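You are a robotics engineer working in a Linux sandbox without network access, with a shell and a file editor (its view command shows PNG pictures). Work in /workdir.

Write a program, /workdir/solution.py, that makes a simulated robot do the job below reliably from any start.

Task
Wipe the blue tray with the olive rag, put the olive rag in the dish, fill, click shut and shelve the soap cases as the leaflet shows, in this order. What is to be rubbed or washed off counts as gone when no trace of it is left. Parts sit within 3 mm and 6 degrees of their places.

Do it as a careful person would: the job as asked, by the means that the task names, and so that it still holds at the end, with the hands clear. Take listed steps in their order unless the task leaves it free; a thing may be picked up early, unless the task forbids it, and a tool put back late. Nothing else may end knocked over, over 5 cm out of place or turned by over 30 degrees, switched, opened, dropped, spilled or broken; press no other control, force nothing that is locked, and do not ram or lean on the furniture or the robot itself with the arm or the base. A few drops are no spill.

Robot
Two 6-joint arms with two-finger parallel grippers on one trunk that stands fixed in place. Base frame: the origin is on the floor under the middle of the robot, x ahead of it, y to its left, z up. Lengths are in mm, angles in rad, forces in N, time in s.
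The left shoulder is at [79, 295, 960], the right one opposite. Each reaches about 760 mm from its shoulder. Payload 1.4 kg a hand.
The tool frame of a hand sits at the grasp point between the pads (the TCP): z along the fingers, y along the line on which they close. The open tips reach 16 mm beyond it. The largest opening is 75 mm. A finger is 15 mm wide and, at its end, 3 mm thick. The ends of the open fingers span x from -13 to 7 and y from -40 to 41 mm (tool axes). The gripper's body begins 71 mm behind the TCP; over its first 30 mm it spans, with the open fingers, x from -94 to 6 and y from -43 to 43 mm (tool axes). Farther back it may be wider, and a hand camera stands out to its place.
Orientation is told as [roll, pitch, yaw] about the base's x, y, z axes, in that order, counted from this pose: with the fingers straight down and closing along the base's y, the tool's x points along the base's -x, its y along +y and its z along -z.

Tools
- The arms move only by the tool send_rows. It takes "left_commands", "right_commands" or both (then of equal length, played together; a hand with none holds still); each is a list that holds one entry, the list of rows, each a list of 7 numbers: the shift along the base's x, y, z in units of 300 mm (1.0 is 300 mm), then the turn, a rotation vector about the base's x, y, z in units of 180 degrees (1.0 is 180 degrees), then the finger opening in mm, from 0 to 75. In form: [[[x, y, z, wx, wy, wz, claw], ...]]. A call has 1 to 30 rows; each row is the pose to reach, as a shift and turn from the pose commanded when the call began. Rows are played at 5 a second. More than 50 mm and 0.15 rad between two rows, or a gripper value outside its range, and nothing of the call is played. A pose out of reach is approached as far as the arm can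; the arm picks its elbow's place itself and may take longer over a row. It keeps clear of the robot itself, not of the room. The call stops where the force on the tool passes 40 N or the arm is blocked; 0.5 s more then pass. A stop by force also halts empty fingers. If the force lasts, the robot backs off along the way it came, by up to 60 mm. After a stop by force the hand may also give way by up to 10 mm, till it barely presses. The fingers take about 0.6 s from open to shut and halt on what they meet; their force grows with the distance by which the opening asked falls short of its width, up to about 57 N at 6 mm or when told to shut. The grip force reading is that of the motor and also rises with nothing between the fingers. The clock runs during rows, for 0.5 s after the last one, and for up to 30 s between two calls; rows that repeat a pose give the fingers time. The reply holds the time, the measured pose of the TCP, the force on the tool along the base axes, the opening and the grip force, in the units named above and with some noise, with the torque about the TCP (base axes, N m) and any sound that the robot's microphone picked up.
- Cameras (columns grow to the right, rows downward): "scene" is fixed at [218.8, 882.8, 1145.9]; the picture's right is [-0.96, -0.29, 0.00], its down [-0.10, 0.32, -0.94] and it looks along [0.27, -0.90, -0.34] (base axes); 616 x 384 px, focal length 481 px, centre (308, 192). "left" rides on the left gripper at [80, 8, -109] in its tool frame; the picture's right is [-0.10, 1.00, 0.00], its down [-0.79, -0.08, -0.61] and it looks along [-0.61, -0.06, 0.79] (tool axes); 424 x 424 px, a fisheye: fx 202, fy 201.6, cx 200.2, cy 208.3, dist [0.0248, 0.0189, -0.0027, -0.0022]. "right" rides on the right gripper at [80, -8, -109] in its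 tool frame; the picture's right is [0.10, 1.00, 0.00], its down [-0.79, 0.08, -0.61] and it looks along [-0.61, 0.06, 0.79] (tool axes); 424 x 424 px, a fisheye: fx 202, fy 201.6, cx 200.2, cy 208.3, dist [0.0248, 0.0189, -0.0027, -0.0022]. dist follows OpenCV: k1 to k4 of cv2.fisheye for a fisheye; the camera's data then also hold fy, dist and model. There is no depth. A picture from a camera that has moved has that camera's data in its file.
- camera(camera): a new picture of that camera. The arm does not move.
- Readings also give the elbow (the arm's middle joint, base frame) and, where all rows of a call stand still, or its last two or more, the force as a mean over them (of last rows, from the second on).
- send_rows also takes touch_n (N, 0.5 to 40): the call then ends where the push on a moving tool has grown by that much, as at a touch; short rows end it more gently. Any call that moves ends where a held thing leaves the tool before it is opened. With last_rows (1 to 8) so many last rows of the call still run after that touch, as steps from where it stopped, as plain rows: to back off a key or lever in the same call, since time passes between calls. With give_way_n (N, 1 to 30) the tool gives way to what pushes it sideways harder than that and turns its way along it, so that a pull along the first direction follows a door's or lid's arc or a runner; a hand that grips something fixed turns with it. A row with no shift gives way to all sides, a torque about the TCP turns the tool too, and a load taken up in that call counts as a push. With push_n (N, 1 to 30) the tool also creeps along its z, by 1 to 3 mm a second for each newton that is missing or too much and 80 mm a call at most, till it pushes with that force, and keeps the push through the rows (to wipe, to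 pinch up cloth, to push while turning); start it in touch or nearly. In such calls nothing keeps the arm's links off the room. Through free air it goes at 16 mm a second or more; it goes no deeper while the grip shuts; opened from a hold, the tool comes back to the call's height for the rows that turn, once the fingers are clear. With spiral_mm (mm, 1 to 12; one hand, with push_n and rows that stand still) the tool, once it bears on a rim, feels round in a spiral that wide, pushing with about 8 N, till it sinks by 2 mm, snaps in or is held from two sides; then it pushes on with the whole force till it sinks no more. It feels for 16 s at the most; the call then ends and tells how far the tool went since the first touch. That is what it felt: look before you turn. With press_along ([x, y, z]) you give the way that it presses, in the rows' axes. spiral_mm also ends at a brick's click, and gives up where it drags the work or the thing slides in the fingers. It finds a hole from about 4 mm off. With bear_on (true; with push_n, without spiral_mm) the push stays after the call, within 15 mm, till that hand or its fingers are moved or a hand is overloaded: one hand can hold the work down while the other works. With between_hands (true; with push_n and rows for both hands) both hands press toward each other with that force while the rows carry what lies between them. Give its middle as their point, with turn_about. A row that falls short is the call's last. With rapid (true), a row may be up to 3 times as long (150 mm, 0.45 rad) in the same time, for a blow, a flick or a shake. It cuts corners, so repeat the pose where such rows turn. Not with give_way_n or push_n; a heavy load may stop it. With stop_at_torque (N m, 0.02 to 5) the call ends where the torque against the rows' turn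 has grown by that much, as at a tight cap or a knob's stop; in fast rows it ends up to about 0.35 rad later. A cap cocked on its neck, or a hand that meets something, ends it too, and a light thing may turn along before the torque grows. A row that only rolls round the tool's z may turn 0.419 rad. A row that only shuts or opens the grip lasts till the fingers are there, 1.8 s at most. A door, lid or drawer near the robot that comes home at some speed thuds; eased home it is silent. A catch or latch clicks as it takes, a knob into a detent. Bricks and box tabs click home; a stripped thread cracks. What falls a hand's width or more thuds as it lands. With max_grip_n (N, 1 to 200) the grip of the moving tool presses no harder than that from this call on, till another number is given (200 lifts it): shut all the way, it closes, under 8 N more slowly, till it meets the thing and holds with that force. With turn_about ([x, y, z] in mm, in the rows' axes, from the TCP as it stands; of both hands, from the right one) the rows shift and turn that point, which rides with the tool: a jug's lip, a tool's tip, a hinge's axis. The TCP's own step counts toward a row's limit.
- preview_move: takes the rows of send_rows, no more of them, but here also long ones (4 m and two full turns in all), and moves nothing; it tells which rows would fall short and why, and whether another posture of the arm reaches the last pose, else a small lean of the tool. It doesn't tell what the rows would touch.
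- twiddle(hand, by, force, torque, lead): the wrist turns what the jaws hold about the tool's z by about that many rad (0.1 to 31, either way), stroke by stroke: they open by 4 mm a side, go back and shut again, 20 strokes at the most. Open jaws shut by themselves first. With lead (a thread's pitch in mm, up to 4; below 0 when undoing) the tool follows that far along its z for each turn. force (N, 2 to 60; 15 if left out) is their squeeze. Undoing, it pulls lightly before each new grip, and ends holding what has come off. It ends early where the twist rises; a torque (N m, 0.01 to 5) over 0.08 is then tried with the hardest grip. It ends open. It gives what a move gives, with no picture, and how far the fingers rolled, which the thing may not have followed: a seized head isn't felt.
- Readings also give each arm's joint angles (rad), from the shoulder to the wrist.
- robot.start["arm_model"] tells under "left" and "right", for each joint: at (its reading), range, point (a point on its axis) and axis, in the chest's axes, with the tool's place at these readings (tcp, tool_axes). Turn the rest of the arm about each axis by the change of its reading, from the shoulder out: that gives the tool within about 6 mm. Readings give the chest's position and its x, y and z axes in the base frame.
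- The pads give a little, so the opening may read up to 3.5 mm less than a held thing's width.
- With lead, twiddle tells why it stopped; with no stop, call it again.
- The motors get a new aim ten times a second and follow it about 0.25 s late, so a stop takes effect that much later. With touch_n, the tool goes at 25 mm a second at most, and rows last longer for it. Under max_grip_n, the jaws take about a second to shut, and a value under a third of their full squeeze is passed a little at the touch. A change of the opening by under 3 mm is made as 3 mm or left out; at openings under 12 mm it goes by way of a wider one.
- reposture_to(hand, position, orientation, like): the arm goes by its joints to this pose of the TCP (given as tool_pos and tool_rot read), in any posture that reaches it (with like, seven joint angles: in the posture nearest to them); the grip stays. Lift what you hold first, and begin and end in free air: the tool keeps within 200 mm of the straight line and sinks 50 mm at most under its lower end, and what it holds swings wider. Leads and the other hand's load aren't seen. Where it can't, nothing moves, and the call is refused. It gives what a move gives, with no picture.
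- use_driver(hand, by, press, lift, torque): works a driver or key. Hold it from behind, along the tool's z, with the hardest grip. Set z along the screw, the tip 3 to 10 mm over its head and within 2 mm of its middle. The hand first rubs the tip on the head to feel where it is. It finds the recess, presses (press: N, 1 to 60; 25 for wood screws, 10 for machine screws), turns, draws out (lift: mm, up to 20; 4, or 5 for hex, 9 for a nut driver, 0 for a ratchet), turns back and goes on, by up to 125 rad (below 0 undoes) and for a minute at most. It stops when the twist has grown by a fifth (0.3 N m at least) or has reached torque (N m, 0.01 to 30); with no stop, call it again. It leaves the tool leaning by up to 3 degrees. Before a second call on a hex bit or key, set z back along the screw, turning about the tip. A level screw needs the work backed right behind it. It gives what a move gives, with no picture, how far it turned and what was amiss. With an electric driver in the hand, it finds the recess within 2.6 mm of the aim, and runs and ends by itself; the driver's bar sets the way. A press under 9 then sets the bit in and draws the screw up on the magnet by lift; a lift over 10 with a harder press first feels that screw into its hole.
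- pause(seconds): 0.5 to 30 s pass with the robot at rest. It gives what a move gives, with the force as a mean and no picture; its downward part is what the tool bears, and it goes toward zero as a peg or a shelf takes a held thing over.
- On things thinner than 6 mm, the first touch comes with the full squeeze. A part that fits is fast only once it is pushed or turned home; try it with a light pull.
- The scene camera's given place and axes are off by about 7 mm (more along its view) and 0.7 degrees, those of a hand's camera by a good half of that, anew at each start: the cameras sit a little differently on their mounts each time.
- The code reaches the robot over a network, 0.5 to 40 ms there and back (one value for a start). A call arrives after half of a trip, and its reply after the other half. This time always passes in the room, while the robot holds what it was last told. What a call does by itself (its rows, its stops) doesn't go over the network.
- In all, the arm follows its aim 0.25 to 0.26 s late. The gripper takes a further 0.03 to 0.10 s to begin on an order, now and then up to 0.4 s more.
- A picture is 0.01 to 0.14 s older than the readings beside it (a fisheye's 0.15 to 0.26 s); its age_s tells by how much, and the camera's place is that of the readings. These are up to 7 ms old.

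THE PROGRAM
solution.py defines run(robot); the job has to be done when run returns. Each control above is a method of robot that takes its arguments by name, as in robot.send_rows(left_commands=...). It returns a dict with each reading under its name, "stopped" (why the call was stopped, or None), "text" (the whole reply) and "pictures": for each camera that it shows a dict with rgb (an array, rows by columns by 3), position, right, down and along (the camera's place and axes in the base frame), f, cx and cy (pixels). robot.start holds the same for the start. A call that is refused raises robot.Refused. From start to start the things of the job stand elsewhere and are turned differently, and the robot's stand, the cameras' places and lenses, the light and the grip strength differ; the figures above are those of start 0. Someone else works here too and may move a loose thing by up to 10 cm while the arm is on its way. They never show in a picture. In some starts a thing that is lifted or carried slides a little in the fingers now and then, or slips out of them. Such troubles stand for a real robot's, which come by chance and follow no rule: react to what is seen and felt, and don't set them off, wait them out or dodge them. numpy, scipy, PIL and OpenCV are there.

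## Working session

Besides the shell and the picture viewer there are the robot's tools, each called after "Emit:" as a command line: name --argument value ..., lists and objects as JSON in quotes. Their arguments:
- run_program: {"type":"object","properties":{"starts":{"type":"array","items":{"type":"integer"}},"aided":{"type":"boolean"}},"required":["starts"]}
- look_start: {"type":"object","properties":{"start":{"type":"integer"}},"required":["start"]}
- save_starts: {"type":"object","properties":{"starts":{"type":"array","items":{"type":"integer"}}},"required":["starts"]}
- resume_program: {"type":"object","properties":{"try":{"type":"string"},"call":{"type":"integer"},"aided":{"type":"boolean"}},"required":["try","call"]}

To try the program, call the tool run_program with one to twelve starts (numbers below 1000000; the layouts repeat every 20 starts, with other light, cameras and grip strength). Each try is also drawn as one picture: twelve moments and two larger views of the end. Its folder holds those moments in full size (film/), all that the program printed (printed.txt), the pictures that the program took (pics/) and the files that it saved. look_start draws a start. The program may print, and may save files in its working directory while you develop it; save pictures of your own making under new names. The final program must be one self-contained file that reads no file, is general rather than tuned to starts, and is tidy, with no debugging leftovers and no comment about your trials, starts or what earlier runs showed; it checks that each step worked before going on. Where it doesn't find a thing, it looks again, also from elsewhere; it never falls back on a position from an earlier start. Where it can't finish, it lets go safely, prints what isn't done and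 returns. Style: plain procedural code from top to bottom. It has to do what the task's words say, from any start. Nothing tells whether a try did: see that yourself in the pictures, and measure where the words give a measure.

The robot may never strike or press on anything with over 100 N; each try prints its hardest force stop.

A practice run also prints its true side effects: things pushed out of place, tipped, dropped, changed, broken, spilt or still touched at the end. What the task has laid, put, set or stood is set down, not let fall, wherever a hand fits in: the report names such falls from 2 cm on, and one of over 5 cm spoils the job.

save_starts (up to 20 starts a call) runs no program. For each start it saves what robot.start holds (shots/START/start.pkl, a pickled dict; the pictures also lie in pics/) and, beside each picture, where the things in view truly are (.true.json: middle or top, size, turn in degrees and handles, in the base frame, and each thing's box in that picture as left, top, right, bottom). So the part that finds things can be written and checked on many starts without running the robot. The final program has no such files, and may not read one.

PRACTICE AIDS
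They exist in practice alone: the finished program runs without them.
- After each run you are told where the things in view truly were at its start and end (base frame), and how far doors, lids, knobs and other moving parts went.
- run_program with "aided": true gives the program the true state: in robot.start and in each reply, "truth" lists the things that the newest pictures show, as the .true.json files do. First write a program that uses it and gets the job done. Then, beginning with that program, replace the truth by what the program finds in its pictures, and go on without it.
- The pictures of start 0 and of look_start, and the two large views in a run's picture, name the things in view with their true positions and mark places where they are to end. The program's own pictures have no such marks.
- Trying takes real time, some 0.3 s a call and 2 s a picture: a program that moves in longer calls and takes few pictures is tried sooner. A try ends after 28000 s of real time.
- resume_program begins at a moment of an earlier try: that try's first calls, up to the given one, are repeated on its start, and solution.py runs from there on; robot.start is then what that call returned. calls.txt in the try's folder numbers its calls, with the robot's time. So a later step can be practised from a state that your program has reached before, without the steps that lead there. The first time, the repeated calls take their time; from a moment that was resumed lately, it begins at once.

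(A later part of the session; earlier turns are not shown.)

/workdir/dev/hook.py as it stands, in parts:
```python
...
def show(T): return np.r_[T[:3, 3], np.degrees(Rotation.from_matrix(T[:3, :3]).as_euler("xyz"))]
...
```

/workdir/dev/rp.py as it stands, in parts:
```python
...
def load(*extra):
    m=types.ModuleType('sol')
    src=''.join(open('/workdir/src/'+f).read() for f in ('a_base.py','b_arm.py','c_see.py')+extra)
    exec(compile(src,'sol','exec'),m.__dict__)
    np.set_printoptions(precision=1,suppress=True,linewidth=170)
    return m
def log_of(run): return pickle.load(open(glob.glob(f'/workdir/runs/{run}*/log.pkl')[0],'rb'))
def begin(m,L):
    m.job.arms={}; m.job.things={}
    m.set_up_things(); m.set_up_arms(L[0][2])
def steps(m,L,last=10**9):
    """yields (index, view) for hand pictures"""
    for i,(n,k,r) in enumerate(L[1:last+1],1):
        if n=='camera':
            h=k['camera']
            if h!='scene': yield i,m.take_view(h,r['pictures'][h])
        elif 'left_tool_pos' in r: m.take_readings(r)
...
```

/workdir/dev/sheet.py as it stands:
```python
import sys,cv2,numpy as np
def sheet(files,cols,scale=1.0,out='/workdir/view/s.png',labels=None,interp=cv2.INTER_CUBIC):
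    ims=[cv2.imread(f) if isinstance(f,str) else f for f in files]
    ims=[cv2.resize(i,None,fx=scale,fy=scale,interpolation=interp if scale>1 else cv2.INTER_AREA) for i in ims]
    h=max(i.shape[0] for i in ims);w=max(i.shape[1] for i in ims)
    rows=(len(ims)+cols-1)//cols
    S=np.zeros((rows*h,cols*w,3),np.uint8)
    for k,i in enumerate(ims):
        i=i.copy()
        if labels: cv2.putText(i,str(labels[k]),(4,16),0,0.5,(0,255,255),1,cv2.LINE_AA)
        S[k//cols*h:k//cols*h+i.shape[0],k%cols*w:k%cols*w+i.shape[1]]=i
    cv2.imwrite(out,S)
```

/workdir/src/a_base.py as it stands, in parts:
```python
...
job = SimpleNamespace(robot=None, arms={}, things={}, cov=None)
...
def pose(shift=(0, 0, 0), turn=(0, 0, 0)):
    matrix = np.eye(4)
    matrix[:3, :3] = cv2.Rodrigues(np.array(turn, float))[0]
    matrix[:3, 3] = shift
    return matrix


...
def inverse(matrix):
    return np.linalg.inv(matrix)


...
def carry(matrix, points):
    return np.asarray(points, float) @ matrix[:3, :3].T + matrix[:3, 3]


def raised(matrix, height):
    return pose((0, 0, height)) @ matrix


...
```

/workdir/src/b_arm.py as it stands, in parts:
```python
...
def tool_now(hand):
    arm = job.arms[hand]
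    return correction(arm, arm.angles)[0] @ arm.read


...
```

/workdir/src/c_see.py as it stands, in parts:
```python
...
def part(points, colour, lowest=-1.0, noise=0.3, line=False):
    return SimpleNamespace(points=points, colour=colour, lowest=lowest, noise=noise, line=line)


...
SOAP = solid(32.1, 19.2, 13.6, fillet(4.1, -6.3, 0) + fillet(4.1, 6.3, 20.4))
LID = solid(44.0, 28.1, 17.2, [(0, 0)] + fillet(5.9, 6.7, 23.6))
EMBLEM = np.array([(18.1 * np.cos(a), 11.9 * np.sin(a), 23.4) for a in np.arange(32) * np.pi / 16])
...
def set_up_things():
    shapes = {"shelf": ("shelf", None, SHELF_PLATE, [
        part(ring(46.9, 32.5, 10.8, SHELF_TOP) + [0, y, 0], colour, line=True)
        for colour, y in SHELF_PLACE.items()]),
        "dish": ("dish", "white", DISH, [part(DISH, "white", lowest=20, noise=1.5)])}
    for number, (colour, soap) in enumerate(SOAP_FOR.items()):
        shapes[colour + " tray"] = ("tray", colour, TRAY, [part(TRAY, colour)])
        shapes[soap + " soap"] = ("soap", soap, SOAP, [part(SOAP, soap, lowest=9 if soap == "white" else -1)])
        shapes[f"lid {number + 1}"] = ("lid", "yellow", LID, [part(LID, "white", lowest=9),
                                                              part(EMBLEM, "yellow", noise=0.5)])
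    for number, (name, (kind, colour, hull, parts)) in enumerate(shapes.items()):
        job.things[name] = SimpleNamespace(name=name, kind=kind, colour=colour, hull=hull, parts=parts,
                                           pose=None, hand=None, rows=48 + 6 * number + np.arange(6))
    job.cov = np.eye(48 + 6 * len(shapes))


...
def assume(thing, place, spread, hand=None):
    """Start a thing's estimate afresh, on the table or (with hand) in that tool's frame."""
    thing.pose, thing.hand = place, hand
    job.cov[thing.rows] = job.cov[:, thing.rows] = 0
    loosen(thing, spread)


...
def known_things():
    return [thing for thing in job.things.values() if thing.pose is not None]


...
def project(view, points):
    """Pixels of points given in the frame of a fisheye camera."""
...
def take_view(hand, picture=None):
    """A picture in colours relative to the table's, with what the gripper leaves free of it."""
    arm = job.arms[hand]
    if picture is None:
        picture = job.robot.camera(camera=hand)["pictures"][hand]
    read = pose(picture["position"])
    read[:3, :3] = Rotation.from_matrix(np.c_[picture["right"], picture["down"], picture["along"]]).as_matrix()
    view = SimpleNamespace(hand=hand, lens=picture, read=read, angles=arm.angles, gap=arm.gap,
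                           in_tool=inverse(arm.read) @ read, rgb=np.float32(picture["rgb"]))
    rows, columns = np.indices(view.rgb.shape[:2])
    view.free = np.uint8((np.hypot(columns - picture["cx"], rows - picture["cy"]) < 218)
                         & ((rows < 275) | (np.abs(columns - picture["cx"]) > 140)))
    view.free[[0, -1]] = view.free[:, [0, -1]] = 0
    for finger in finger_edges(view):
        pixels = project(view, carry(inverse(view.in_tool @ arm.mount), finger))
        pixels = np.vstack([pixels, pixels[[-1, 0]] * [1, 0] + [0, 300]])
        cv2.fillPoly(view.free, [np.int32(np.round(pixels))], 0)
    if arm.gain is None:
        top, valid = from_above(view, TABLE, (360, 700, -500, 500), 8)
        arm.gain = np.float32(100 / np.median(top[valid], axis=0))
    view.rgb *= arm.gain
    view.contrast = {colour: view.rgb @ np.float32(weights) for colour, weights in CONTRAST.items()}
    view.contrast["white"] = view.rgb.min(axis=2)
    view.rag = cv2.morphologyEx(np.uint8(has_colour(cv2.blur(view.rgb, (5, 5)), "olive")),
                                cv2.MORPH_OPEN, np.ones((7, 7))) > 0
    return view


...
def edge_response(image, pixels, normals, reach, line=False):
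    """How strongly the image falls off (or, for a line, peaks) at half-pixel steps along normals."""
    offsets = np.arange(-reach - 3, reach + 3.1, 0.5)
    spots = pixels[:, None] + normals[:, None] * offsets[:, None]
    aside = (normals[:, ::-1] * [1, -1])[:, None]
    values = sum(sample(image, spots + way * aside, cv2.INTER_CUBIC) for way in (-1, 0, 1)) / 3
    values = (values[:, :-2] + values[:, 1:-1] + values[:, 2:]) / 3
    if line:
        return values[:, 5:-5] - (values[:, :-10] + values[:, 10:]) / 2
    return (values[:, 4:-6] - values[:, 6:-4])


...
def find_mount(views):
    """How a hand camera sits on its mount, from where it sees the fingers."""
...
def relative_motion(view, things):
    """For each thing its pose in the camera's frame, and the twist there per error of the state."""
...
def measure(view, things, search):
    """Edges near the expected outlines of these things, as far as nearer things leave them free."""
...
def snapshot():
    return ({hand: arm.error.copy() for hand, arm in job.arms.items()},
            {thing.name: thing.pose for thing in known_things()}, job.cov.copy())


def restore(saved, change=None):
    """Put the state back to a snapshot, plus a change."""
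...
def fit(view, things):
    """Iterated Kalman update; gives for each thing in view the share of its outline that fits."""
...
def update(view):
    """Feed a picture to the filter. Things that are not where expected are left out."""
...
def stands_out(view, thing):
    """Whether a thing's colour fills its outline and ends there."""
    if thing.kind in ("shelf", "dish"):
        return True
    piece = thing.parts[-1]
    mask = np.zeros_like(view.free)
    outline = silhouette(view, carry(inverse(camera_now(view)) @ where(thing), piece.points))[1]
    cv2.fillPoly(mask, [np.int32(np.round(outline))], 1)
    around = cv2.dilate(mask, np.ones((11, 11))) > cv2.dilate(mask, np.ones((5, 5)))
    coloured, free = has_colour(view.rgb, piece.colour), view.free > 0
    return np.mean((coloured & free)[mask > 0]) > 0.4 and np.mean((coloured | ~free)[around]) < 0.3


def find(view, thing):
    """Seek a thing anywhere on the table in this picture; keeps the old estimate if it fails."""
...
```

```bash
cd /workdir; sed -n '14,200p' runs/008_start5/trace.txt | cut -c1-260; cat > dev/ov.py <<'EOF'
import sys,glob,os,cv2
sys.path.insert(0,'/workdir/dev')
from sheet import sheet
d=sys.argv[1]; a,b=int(sys.argv[2]),int(sys.argv[3]); cols=int(sys.argv[4]) if len(sys.argv)>4 else 4; sc=float(sys.argv[5]) if len(sys.argv)>5 else 0.8
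f=[x for x in sorted(glob.glob(f'/workdir/runs/{d}*/ov*.jpg')) if a<=int(x[-8:-4])<=b]
ims=[]
for x in f:
    i=cv2.imread(x); ims.append(cv2.convertScaleAbs(i[100:600,150:650] if len(sys.argv)<7 else i,alpha=1.3))
sheet(ims,cols,sc,labels=[x[-8:-4] for x in f])
EOF
python3 dev/ov.py 008 28 100 5 0.7
```

```text
27     dish [683.4 275.3 740.    0.    0.   70.7]  ('err', array([-5.6,  1.3]), np.float64(89.7))
27     blue tray [461.6 -76.3 740.   -0.    0.  -37.3]  ('err', array([-6.4,  1.7]), np.float64(-0.3))
27     white soap [ 501.  -307.3  740.     0.     0.    -3.5]  ('err', array([-8. ,  0.7]), np.float64(-0.5))
27     lid 1 [ 386.  -180.6  740.    -0.     0.   -26.1]  ('err', array([-8. ,  1.4]), np.float64(-0.1))
27     pink tray [467.8  32.4 740.   -0.    0.    2.6]  ('err', array([-6.2,  2.4]), np.float64(-0.4))
27     yellow soap [ 574.  -417.5  740.    -0.     0.   -29.4]  ('err', array([-8. , -0.5]), np.float64(-0.4))
27     lid 2 [ 464.5 -480.3  740.     0.     0.    -8.7]  ('err', array([-9.5, -0.3]), np.float64(-0.7))
27     green tray [423.1 178.  740.   -0.    0.   20.5]  ('err', array([-5.9,  3. ]), np.float64(-0.5))
27     purple soap [ 668.9 -376.4  740.     0.     0.    20.1]  ('err', array([-8.1, -1.4]), np.float64(-2.9))
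27     lid 3 [ 474.4 -398.6  740.    -0.    -0.    -1.8]  ('err', array([-8.6,  0.4]), np.float64(-0.8))
27 0.0 [ -1.7   0.   24.3 180.   10.  180. ]
30 look right shelf:1.00 lid3:1.00 whites:1.00 lid1:0.97 lid2:1.00 yellow:1.00 bluetr:0.91
32 look right shelf:1.00 whites:1.00 lid3:1.00 lid1:0.94 lid2:1.00 yellow:0.98 bluetr:0.95
34 look right shelf:0.97 whites:0.98 lid3:1.00 lid2:1.00 yellow:0.90 bluetr:0.97
34 at grip right t None tool [ 499.8 -307.   765.3   -0.   -10.2   -3.4] cmd-read [-4.   0.7 -7.5  0.   0.9  0.2] F [-0.3 -0.3  0.8] gap 60.2
35 shut right t 38.2 tool [ 498.2 -307.1  761.8    0.1  -10.1   -3.3] cmd-read [-2.4  0.8 -3.9 -0.1  0.8  0. ] F [-1.3 -0.1  1. ] gap 37.4
35 gripforce 15.9
35 rel [  2.5   0.   24.2 180.  -10.  180. ] [   1.    -0.1   21.9  179.9  -10.1 -179.9]
36 look right shelf:0.93 whites:0.77 lid3:1.00 lid2:1.00 yellow:0.98 bluetr:0.97
36 held [   0.8   -0.1   22.1  179.9  -10.  -179.6]
38 look right shelf:0.98 lid3:1.00 lid1:1.00 lid2:1.00 yellow:1.00 bluetr:0.87 whites:0.00
38 held [   0.8   -0.1   22.1  179.9  -10.  -179.6] 37.4
42 look right shelf:0.99 bluetr:1.00 pinktr:1.00 lid1:1.00 lid3:1.00 lid2:0.91 whites:0.00
42 held [   0.8   -0.1   22.1  179.9  -10.  -179.6] vs goal [-0.1 -0.7 46.5 -0.3 -0.3  0. ]
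44 look right shelf:1.00 whites:0.92 bluetr:0.97 pinktr:0.93 lid1:1.00 lid3:0.97 lid2:0.89
44 held [   2.    -0.3   20.8  179.8   -9.7 -179.5] vs goal [-2.7 -0.9 12.  -0.2 -0.4 -0.1]
46 look right shelf:1.00 whites:0.93 bluetr:0.93 pinktr:0.93 lid1:1.00 lid3:0.97 lid2:0.83
46 True vs goal [-1.3  0.4 12.3  0.4  0.   0.4]
48 look right shelf:1.00 whites:0.88 bluetr:0.98 pinktr:0.93 lid1:1.00 lid3:0.97 lid2:0.83
50 look right shelf:0.93 whites:1.00 bluetr:1.00 pinktr:1.00 lid1:1.00 lid3:0.95 lid2:1.00
50     shelf [583.2 -81.4 740.   -0.   -0.   -6.7]  
50     dish [683.7 275.7 740.    0.   -0.   70.6]  ('err', array([-5.3,  1.7]), np.float64(89.6))
50     blue tray [462.6 -76.8 740.   -0.    0.  -37.6]  ('err', array([-5.4,  1.2]), np.float64(-0.6))
50     white soap [460.6 -79.2 742.   -0.    0.  -37.5]  ('err', array([-5.4,  0.8]), np.float64(-0.5))
50     lid 1 [ 387.  -180.2  740.     0.     0.   -26.2]  ('err', array([-7. ,  1.8]), np.float64(-0.2))
50     pink tray [468.7  32.2 740.   -0.    0.    2.5]  ('err', array([-5.3,  2.2]), np.float64(-0.5))
50     yellow soap [ 574.4 -417.1  740.     0.     0.   -29.3]  ('err', array([-7.6, -0.1]), np.float64(-0.3))
50     lid 2 [ 464.5 -480.   740.    -0.     0.    -8.6]  ('err', array([-9.5, -0. ]), np.float64(-0.6))
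50     green tray [423.6 178.4 740.   -0.    0.   20.5]  ('err', array([-5.4,  3.4]), np.float64(-0.5))
50     purple soap [ 669.1 -375.9  740.     0.     0.    20.1]  ('err', array([-7.9, -0.9]), np.float64(-2.9))
50     lid 3 [ 474.3 -398.1  740.    -0.    -0.    -1.8]  ('err', array([-8.7,  0.9]), np.float64(-0.8))
50 0.0 [ -1.7   0.   22.8 180.   10.  180. ]
54 look right shelf:0.99 whites:0.87 lid1:1.00 bluetr:1.00 pinktr:0.83 lid2:0.97
56 look right shelf:0.95 whites:0.91 lid1:1.00 bluetr:0.75 pinktr:0.84 lid2:0.94
58 look right shelf:0.98 whites:0.93 lid1:1.00 bluetr:0.85 pinktr:0.76 lid2:1.00
59 at grip right t 58.9 tool [ 384.9 -179.5  761.8   -0.3  -10.3  -26.1] cmd-read [ 4.  -0.4  4.2  0.3 -1.  -0.2] F [ 0.7 -0.5 -1.9] gap 74.9
60 shut right t 61.6 tool [ 386.7 -180.1  762.5    0.1  -10.7  -26.3] cmd-read [ 2.2  0.3  3.4  0.1 -0.4 -0. ] F [-0.4 -0.8 -0.7] gap 52.8
60 gripforce 16.4
60 rel [  2.2   0.   22.7 180.  -10.  180. ] [  3.9  -0.4  22.2 179.9 -10.7 179.9]
61 look right shelf:0.96 whites:0.97 bluetr:0.93 pinktr:0.90 lid2:1.00 lid1:1.00
61 held [   0.7    0.3   24.9  180.    -9.7 -179.8]
63 look right lid1:1.00 shelf:1.00 whites:0.91 bluetr:0.79 pinktr:0.84 lid3:0.97 lid2:0.95
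63 held [  -0.3    0.6   26.1  179.9   -8.9 -179.8] 52.8
65 look left lid1:0.60 shelf:0.98 greent:1.00 pinktr:0.97 bluetr:0.90 dish:1.00
69 look right lid1:0.71 shelf:0.95 pinktr:1.00 bluetr:1.00 lid3:1.00 lid2:0.94
69 held [  -1.     0.2   25.8  179.6   -7.8 -179.3] vs goal [-0.3  7.4 44.8 -0.2 -1.6 -1.3]
71 look right lid1:0.71 shelf:1.00 bluetr:1.00 pinktr:1.00 lid3:0.97 lid2:0.94
71 held [   0.4    0.4   25.1  179.6   -8.7 -179.1] vs goal [-3.  -0.  21.3  0.3  0.9  0. ]
73 look right shelf:1.00 lid1:0.92 bluetr:1.00 pinktr:1.00 lid3:0.97 lid2:0.91
73 held [   1.8    0.2   23.5  179.8   -9.4 -179.3] vs goal [-1.9 -1.  12.  -0.1  0.9  0.3]
75 look right shelf:1.00 lid1:0.99 bluetr:1.00 pinktr:0.99 lid3:0.94 lid2:0.97
75 True vs goal [-1.2 -0.  12.8  0.2  0.9  0.4]
76 look left shelf:0.99 greent:1.00 pinktr:0.99 bluetr:1.00 dish:1.00
77 down right t 76.5 tool [461.3 -75.5 772.9   0.5  -9.7 -37.1] cmd-read [-2.3 -1.7 -7.7 -0.9  0.4 -0.3] F [-0.5 -1.   3.5] gap 55.4
78 look right shelf:0.99 lid1:1.00 bluetr:1.00 pinktr:0.98 lid3:0.97 lid2:0.83
79 look left shelf:0.98 greent:1.00 pinktr:0.97 dish:1.00
79 vs goal [ 0.9 -0.1 10.8  0.5  0.3  0.2]
80 press right t 78.1 tool [461.6 -76.1 772.5   0.5  -9.7 -37.2] cmd-read [ -2.3  -1.8 -16.9  -0.9   0.4  -0.3] F [-1.6  0.7  5.3] gap 55.4
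82 vs goal [ 0.9 -0.  10.   0.5  0.4  0.2]
83 press right t 79.5 tool [462.  -75.8 771.5   0.6  -9.7 -37.1] cmd-read [ -2.6  -2.1 -25.9  -0.9   0.5  -0.4] F [-2.7 -1.2  9.1] gap 55.4
85 vs goal [1.  0.4 9.  0.5 0.3 0.3]
86 press right t 80.8 tool [462.2 -75.5 770.4   0.6  -9.7 -37.1] cmd-read [ -2.8  -2.5 -34.9  -1.    0.5  -0.4] F [-3.8 -2.  11.8] gap 55.4
88 vs goal [0.9 0.8 7.9 0.6 0.4 0.4]
89    REPLY send_rows None ['heard: snap']
89 press right t 82.2 tool [463.1 -75.6 768.8   0.7  -9.8 -37.2] cmd-read [ -3.7  -2.4 -43.3  -0.9   0.6  -0.3] F [-3.8 -1.9 15.1] gap 55.4
91 vs goal [1.7 1.3 6.3 0.6 0.2 0.3]
92 press right t 83.7 tool [464.4 -75.4 767.8   0.7  -9.8 -37.2] cmd-read [ -5.   -2.6 -52.3  -0.9   0.6  -0.3] F [-3.9 -0.8 21.2] gap 55.4
94 vs goal [2.7 2.2 5.3 0.6 0.2 0.3]
97 look right shelf:0.99 lid1:0.86 bluetr:0.64 pinktr:0.98 lid3:0.97 lid2:0.89
99 look right shelf:0.99 lid1:1.00 bluetr:0.84 pinktr:1.00 lid3:0.98 lid2:0.92
100 look left shelf:0.98 greent:1.00 pinktr:0.99 dish:1.00
100     shelf [582.3 -81.4 740.   -0.   -0.   -6.8]  
100     dish [682.7 275.5 740.    0.    0.   70.7]  ('err', array([-6.3,  1.5]), np.float64(89.7))
100     blue tray [462.5 -76.2 740.   -0.    0.  -37.2]  ('err', array([-9.5,  0.8]), np.float64(-0.2))
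100     white soap [459.5 -78.9 742.   -0.    0.  -37.6]  ('err', array([-9.5,  1.1]), np.float64(-0.6))
100     lid 1 [465.7 -76.3 748.3  -0.    0.  -36.4]  ('err', array([-6.3,  0.7]), np.float64(-0.4))
100     pink tray [467.9  32.  740.   -0.    0.1   2.5]  ('err', array([-6.1,  2. ]), np.float64(-0.5))
100     yellow soap [ 573.9 -417.1  740.     0.     0.   -29.3]  ('err', array([-8.1, -0.1]), np.float64(-0.3))
100     lid 2 [ 464.1 -479.6  740.    -0.    -0.    -9. ]  ('err', array([-9.9,  0.4]), np.float64(-1.0))
100     green tray [423.3 177.2 740.    0.    0.   20.7]  ('err', array([-5.7,  2.2]), np.float64(-0.3))
100     purple soap [ 668.4 -375.9  740.     0.     0.    20.1]  ('err', array([-8.6, -0.9]), np.float64(-2.9))
100     lid 3 [ 473.8 -397.4  740.    -0.    -0.    -2.1]  ('err', array([-9.2,  1.6]), np.float64(-1.1))
100 [{'name': 'blue tray', 'centre': [472.0, -77.0, 748.0], 'size': [56.0, 88.0, 16.0], 'yaw': -127.0, 'tilt': 0, 'foot_top_z': [740.0, 756.0]}, {'name': 'white guest soap', 'centre': [469.0, -80.0, 753.0], 'size': [38.0, 64.0, 21.0], 'yaw': -127.0, 'tilt': 0,
100 cpu 10.536281642
```

View /workdir/view/s.png

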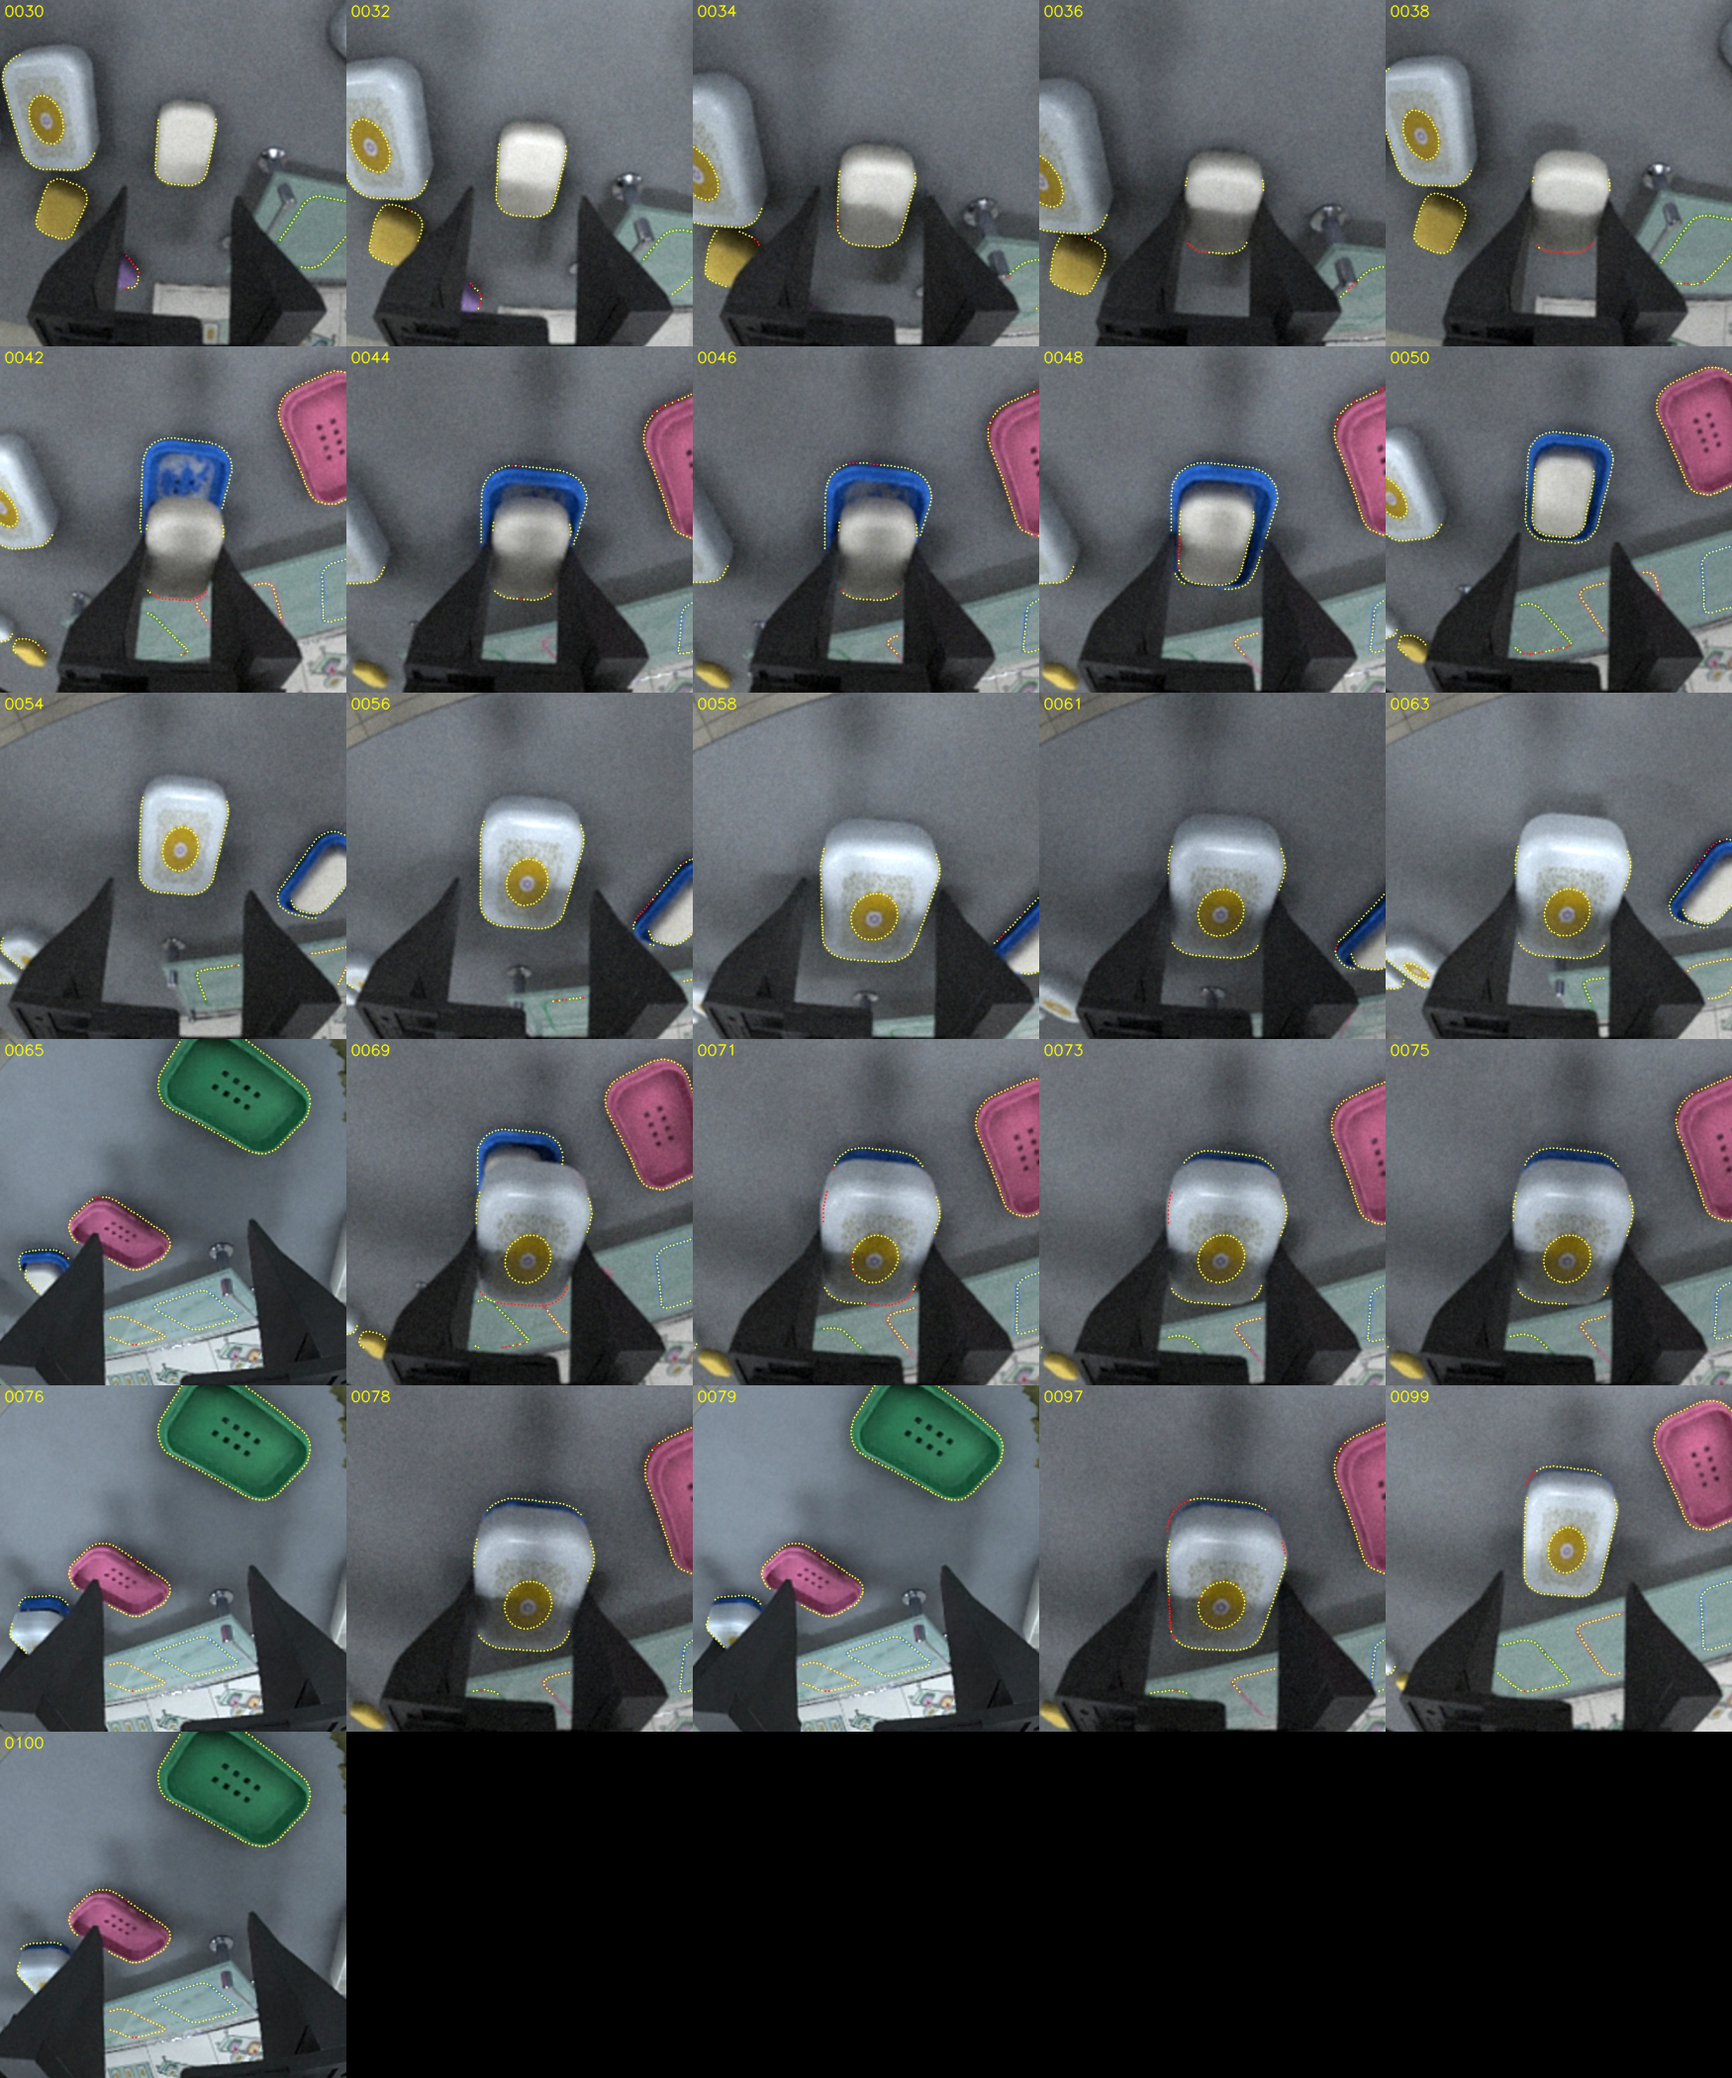

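```bash
cd /workdir/dev; cat > t6.py <<'EOF'
from rp import *
import cv2
L=log_of('008')
ims=[];lab=[]
for i in (34,36,38,46,48,58,63,69,75,78,94,97):
    h=L[i][1]['camera']; im=L[i][2]['pictures'][h]['rgb'][...,::-1]
    ims.append(cv2.convertScaleAbs(im[125:265,135:275],alpha=1.6)); lab.append(i)
sheet(ims,4,3.2,labels=lab)
for i in (34,36,38,46,48,50,58,61,63,69,75,78,82,85,88,91,94,97,99):
    print(i,[(t['name'][:5],t['centre'],t['yaw'],t['tilt']) for t in L[i][2]['truth'] if t['name'] in ('blue tray','white guest soap') or ('lid' in t['name'] and t['centre'][1]>-250 and i>55)])
for i,(n,k,r) in enumerate(L):
    if n=='send_rows' and 33<i<98: print(i,r['time_s'],r['right_finger_gap'],r['right_finger_force'],end=' | ')
EOF
python3 t6.py
```

```text
34 [('blue ', [468.0, -78.0, 748.0], -127.0, 0), ('white', [509.0, -308.0, 750.0], -93.0, 0)]
36 [('blue ', [468.0, -78.0, 748.0], -127.0, 0), ('white', [509.0, -307.0, 751.0], -93.0, 0)]
38 [('blue ', [468.0, -78.0, 748.0], -127.0, 0), ('white', [508.0, -307.0, 796.0], -93.0, 1)]
46 [('blue ', [468.0, -78.0, 748.0], -127.0, 0), ('white', [469.0, -78.0, 764.0], -126.0, 0)]
48 [('blue ', [468.0, -78.0, 748.0], -127.0, 0), ('white', [466.0, -80.0, 753.0], -127.0, 0)]
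50 [('blue ', [468.0, -78.0, 748.0], -127.0, 0), ('white', [466.0, -80.0, 753.0], -127.0, 0)]
58 [('blue ', [468.0, -78.0, 748.0], -127.0, 0), ('white', [466.0, -80.0, 753.0], -127.0, 0), ('patte', [394.0, -182.0, 752.0], -116.0, 0)]
61 [('blue ', [468.0, -78.0, 748.0], -127.0, 0), ('white', [466.0, -80.0, 753.0], -127.0, 0), ('patte', [394.0, -182.0, 752.0], -116.0, 0)]
63 [('blue ', [468.0, -78.0, 748.0], -127.0, 0), ('white', [466.0, -80.0, 753.0], -127.0, 0), ('patte', [393.0, -183.0, 801.0], -116.0, 0)]
69 [('blue ', [468.0, -78.0, 748.0], -127.0, 0), ('white', [466.0, -80.0, 753.0], -127.0, 0), ('patte', [469.0, -70.0, 809.0], -127.0, 1)]
75 [('blue ', [468.0, -78.0, 748.0], -127.0, 0), ('white', [466.0, -80.0, 753.0], -127.0, 0), ('patte', [467.0, -77.0, 774.0], -126.0, 2)]
78 [('blue ', [468.0, -78.0, 748.0], -127.0, 0), ('white', [466.0, -80.0, 753.0], -127.0, 0), ('patte', [469.0, -78.0, 764.0], -127.0, 1)]
82 [('blue ', [468.0, -78.0, 748.0], -127.0, 0), ('white', [466.0, -80.0, 753.0], -127.0, 0), ('patte', [469.0, -78.0, 764.0], -127.0, 1)]
85 [('blue ', [469.0, -78.0, 748.0], -127.0, 0), ('white', [466.0, -81.0, 753.0], -127.0, 0), ('patte', [469.0, -78.0, 763.0], -127.0, 1)]
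88 [('blue ', [469.0, -78.0, 748.0], -127.0, 0), ('white', [466.0, -80.0, 753.0], -127.0, 0), ('patte', [469.0, -78.0, 763.0], -127.0, 1)]
91 [('blue ', [470.0, -77.0, 748.0], -127.0, 0), ('white', [468.0, -80.0, 753.0], -127.0, 0), ('patte', [470.0, -78.0, 762.0], -127.0, 1)]
94 [('blue ', [471.0, -77.0, 748.0], -127.0, 0), ('white', [469.0, -80.0, 753.0], -127.0, 0), ('patte', [471.0, -77.0, 762.0], -127.0, 1)]
97 [('blue ', [472.0, -77.0, 748.0], -127.0, 0), ('white', [469.0, -80.0, 753.0], -127.0, 0), ('patte', [472.0, -77.0, 762.0], -126.0, 0)]
99 [('blue ', [472.0, -77.0, 748.0], -127.0, 0), ('white', [469.0, -80.0, 753.0], -127.0, 0), ('patte', [472.0, -77.0, 762.0], -126.0, 0)]
35 38.2 37.4 15.9 | 37 39.7 37.4 16.8 | 39 41.4 37.4 16.2 | 40 43.7 37.4 16.6 | 41 45.0 37.4 16.3 | 43 46.6 37.4 16.3 | 45 47.7 37.4 16.0 | 47 49.2 51.5 0.0 | 49 50.6 51.5 0.0 | 51 52.0 51.5 0.1 | 52 53.7 74.9 0.0 | 53 54.8 74.9 0.0 | 55 56.1 74.9 0.0 | 57 57.8 74.9 0.0 | 59 58.9 74.9 0.1 | 60 61.6 52.8 16.4 | 62 63.1 52.8 16.2 | 64 66.2 52.8 16.5 | 66 67.8 52.8 16.2 | 67 69.5 52.8 16.3 | 68 70.6 52.8 15.9 | 70 72.3 55.0 23.9 | 72 73.6 55.4 23.4 | 74 74.7 55.4 23.0 | 77 76.5 55.4 23.6 | 80 78.1 55.4 24.1 | 83 79.5 55.4 23.7 | 86 80.8 55.4 23.5 | 89 82.2 55.4 23.6 | 92 83.7 55.4 23.8 | 95 85.0 55.4 23.7 | 96 86.6 70.4 0.0 | 
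```

View /workdir/view/s.png

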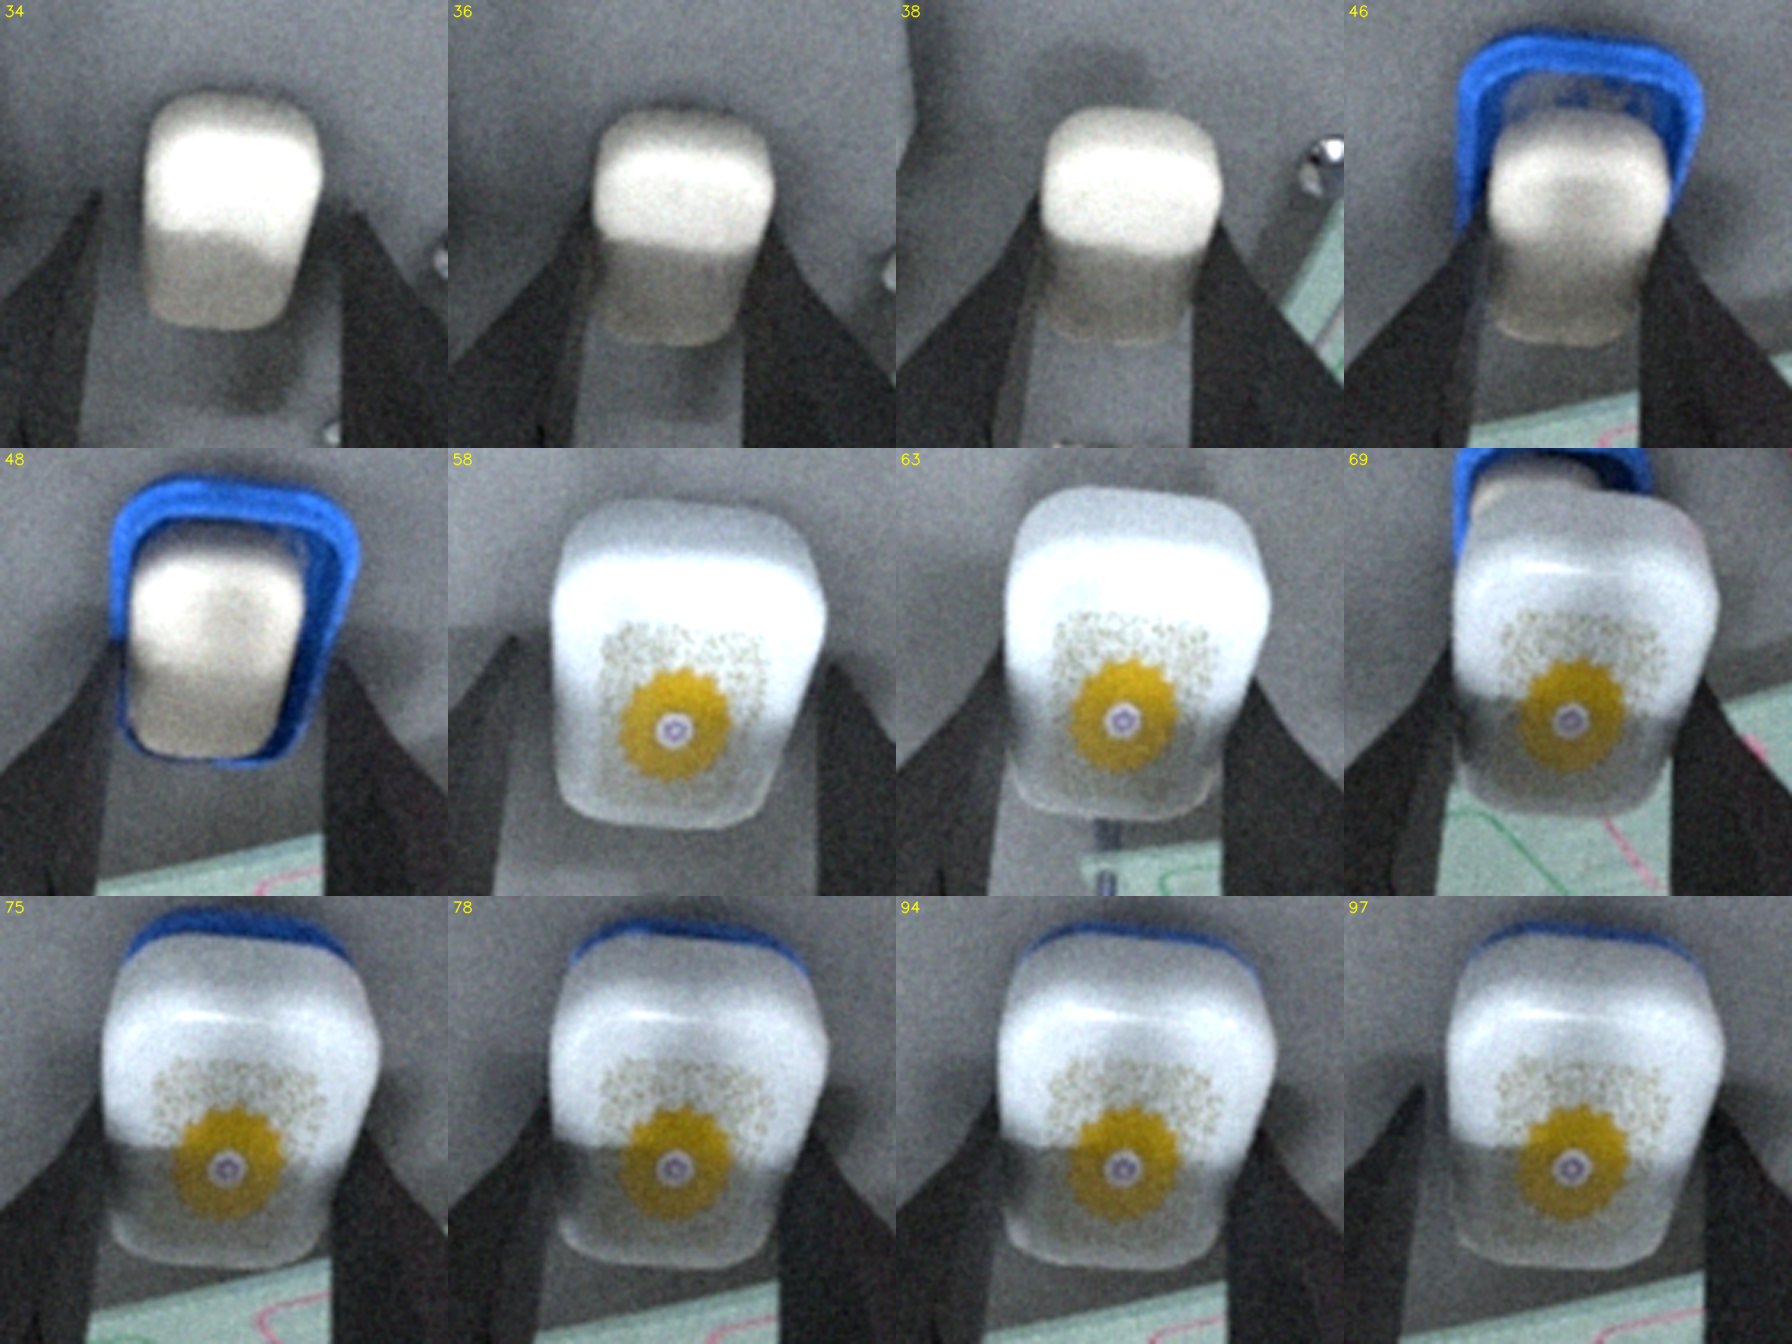

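```bash
cd /workdir; python3 - <<'EOF'
p='/workdir/src/c_see.py'
s=open(p).read()
s=s.replace('''    """How strongly the image falls off (or, for a line, peaks) at half-pixel steps along normals."""''','''    """How strongly the image falls off, peaks (a line) or changes colour, at half-pixel steps along normals."""''')
s=s.replace('''    return (values[:, 4:-6] - values[:, 6:-4])
''','''    fall = values[:, 4:-6] - values[:, 6:-4]
    return fall if fall.ndim == 2 else np.sqrt(np.mean(fall ** 2, axis=2))
''')
s=s.replace('''    view.contrast["white"] = view.rgb.min(axis=2)''','''    view.contrast["white"] = view.rgb''')
s=s.replace('''part(SOAP, soap, lowest=9 if soap == "white" else -1)''','part(SOAP, soap)').replace('''[part(LID, "white", lowest=9),
                                                              part(EMBLEM, "yellow", noise=0.5)]''','''[part(EMBLEM, "yellow", noise=0.5), part(LID, "white")]''')
s=s.replace("    piece = thing.parts[-1]\n","    piece = thing.parts[0]\n")
open(p,'w').write(s)
EOF
cd dev; cat > t7.py <<'EOF'
from shapefit import *
m=load(); L=log_of('008'); begin(m,L)
views={'left':[], 'right':[]}; ims=[]; obs={'soap':[], 'lid':[]}
soap=m.job.things['white soap']; tray=m.job.things['blue tray']; lid=None
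def ov(v,t):
    seen=m.relative_motion(v,[t])[t.name][0]; c=m.project(v,m.carry(seen,[0,0,10])); s=3.2; half=70
    M=np.array([[s,0,half*s-s*c[0]],[0,s,half*s-s*c[1]]])
    im=cv2.warpAffine(cv2.convertScaleAbs(v.lens['rgb'][...,::-1],alpha=1.5),M,(int(2*half*s),)*2,flags=cv2.INTER_CUBIC)
    for e in m.measure(v,[t],False):
        u=m.project(v,m.carry(seen,e.own))
        for a,b,ok in zip(u,e.targets,e.sharp):
            cv2.circle(im,tuple(np.int32(np.round(M@[*a,1]))),1,(0,255,0),-1)
            if ok: cv2.circle(im,tuple(np.int32(np.round(M@[*b,1]))),1,(0,0,255),-1)
    return im
for i,v in steps(m,L,79):
    if i<28:
        views[v.hand].append(v); m.find_mount(views[v.hand][-3:])
    held=None
    if i==36: m.assume(soap,m.inverse(m.tool_now('right'))@soap.pose,[.01]*3+[1e-4]*3,'right'); ref=soap.pose
    if i==48: m.assume(soap,m.raised(tray.pose,2.5),m.NUDGED)
    if i==61:
        lid=min([t for t in m.known_things() if t.kind=='lid'],key=lambda t:t.pose[0,3]); m.assume(lid,m.inverse(m.tool_now('right'))@lid.pose,[.01]*3+[1e-4]*3,'right'); ref=lid.pose
    held=[t for t in m.known_things() if t.hand]
    if held and v.hand=='right':
        t=held[0]; sv=m.snapshot(); m.assume(t,ref,[4,.7,4,.015,.08,.015],'right'); sh=m.fit(v,[t]); print(i,t.name,sh,show(m.inverse(ref)@t.pose), np.sqrt(np.diag(m.job.cov)[t.rows])*[1,1,1,57,57,57])
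        if i in (36,38,42,46,63,69,75,78): ims.append(ov(v,t))
        m.restore(sv)
    m.update(v)
    if i<28:
        lost=[t for t in m.job.things.values() if t.pose is None]
        if [t for t in sorted(lost,key=lambda e:e.kind=='soap') if m.find(v,t)]: m.update(v)
    if i in (30,34): ims.append(ov(v,soap))
    if i in (54,58): ims.append(ov(v,min([t for t in m.known_things() if t.kind=='lid'],key=lambda t:t.pose[0,3])))
    if i in (27,34,58): print(i,{k:round(x,2) for k,x in v.shares.items()})
sheet(ims,4,1)
EOF
python3 t7.py
```

```text
34 {'shelf': np.float64(0.98), 'white soap': np.float64(0.98), 'lid 2': np.float64(1.0), 'lid 1': np.float64(0.91), 'lid 3': np.float64(0.98), 'yellow soap': np.float64(0.9), 'blue tray': np.float64(0.97)}
36 white soap {'white soap': np.float64(0.9272727272727272)} [-0.3 -0.1  0.3 -0.1  0.3 -0.2] [0.9 0.3 0.9 0.8 1.1 0.7]
38 white soap {'white soap': np.float64(0.8545454545454545)} [-0.4  0.1 -0.7 -0.1  1.8  0.1] [0.9 0.3 0.8 0.8 1.  0.7]
42 white soap {'white soap': np.float64(1.0)} [-0.7  0.2 -0.6 -0.   0.5 -0.2] [0.8 0.2 0.8 0.8 1.  0.5]
44 white soap {'white soap': np.float64(0.9649122807017544)} [-1.  -0.2  0.9 -0.1  0.3 -0.2] [0.8 0.2 0.8 0.8 1.1 0.6]
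46 white soap {'white soap': np.float64(0.9642857142857143)} [-1.   0.4  0.8 -0.   0.4  0.1] [0.8 0.2 0.8 0.8 1.1 0.6]
58 {'shelf': np.float64(0.96), 'white soap': np.float64(0.9), 'lid 1': np.float64(1.0), 'blue tray': np.float64(0.87), 'pink tray': np.float64(0.77), 'lid 3': np.float64(0.87), 'lid 2': 0}
61 lid 1 {'lid 1': np.float64(0.9465648854961832)} [ 2.9  0.5 -1.6  0.1 -0.9  0. ] [0.5 0.2 0.5 0.5 0.5 0.5]
63 lid 1 {'lid 1': np.float64(0.9393939393939394)} [ 2.7  0.6 -1.5 -0.3 -1.3  0. ] [0.6 0.2 0.5 0.6 0.5 0.5]
69 lid 1 {'lid 1': np.float64(0.8421052631578947)} [ 3.4  0.4 -2.2 -0.4 -0.4 -0.1] [0.6 0.3 0.5 0.6 0.5 0.5]
71 lid 1 {'lid 1': np.float64(0.9781021897810219)} [ 0.4  0.1  0.3 -0.2 -0.5 -0.1] [0.4 0.2 0.4 0.6 0.4 0.4]
73 lid 1 {'lid 1': np.float64(1.0)} [ 0.3  0.2  0.7  0.  -0.5 -0. ] [0.4 0.2 0.3 0.5 0.4 0.4]
75 lid 1 {'lid 1': np.float64(1.0)} [ 0.3  0.6  0.7 -0.3 -0.2  0.2] [0.4 0.2 0.3 0.5 0.4 0.4]
78 lid 1 {'lid 1': np.float64(1.0)} [ 0.5  0.4  0.8 -0.  -0.2  0. ] [0.4 0.2 0.3 0.5 0.4 0.4]
```

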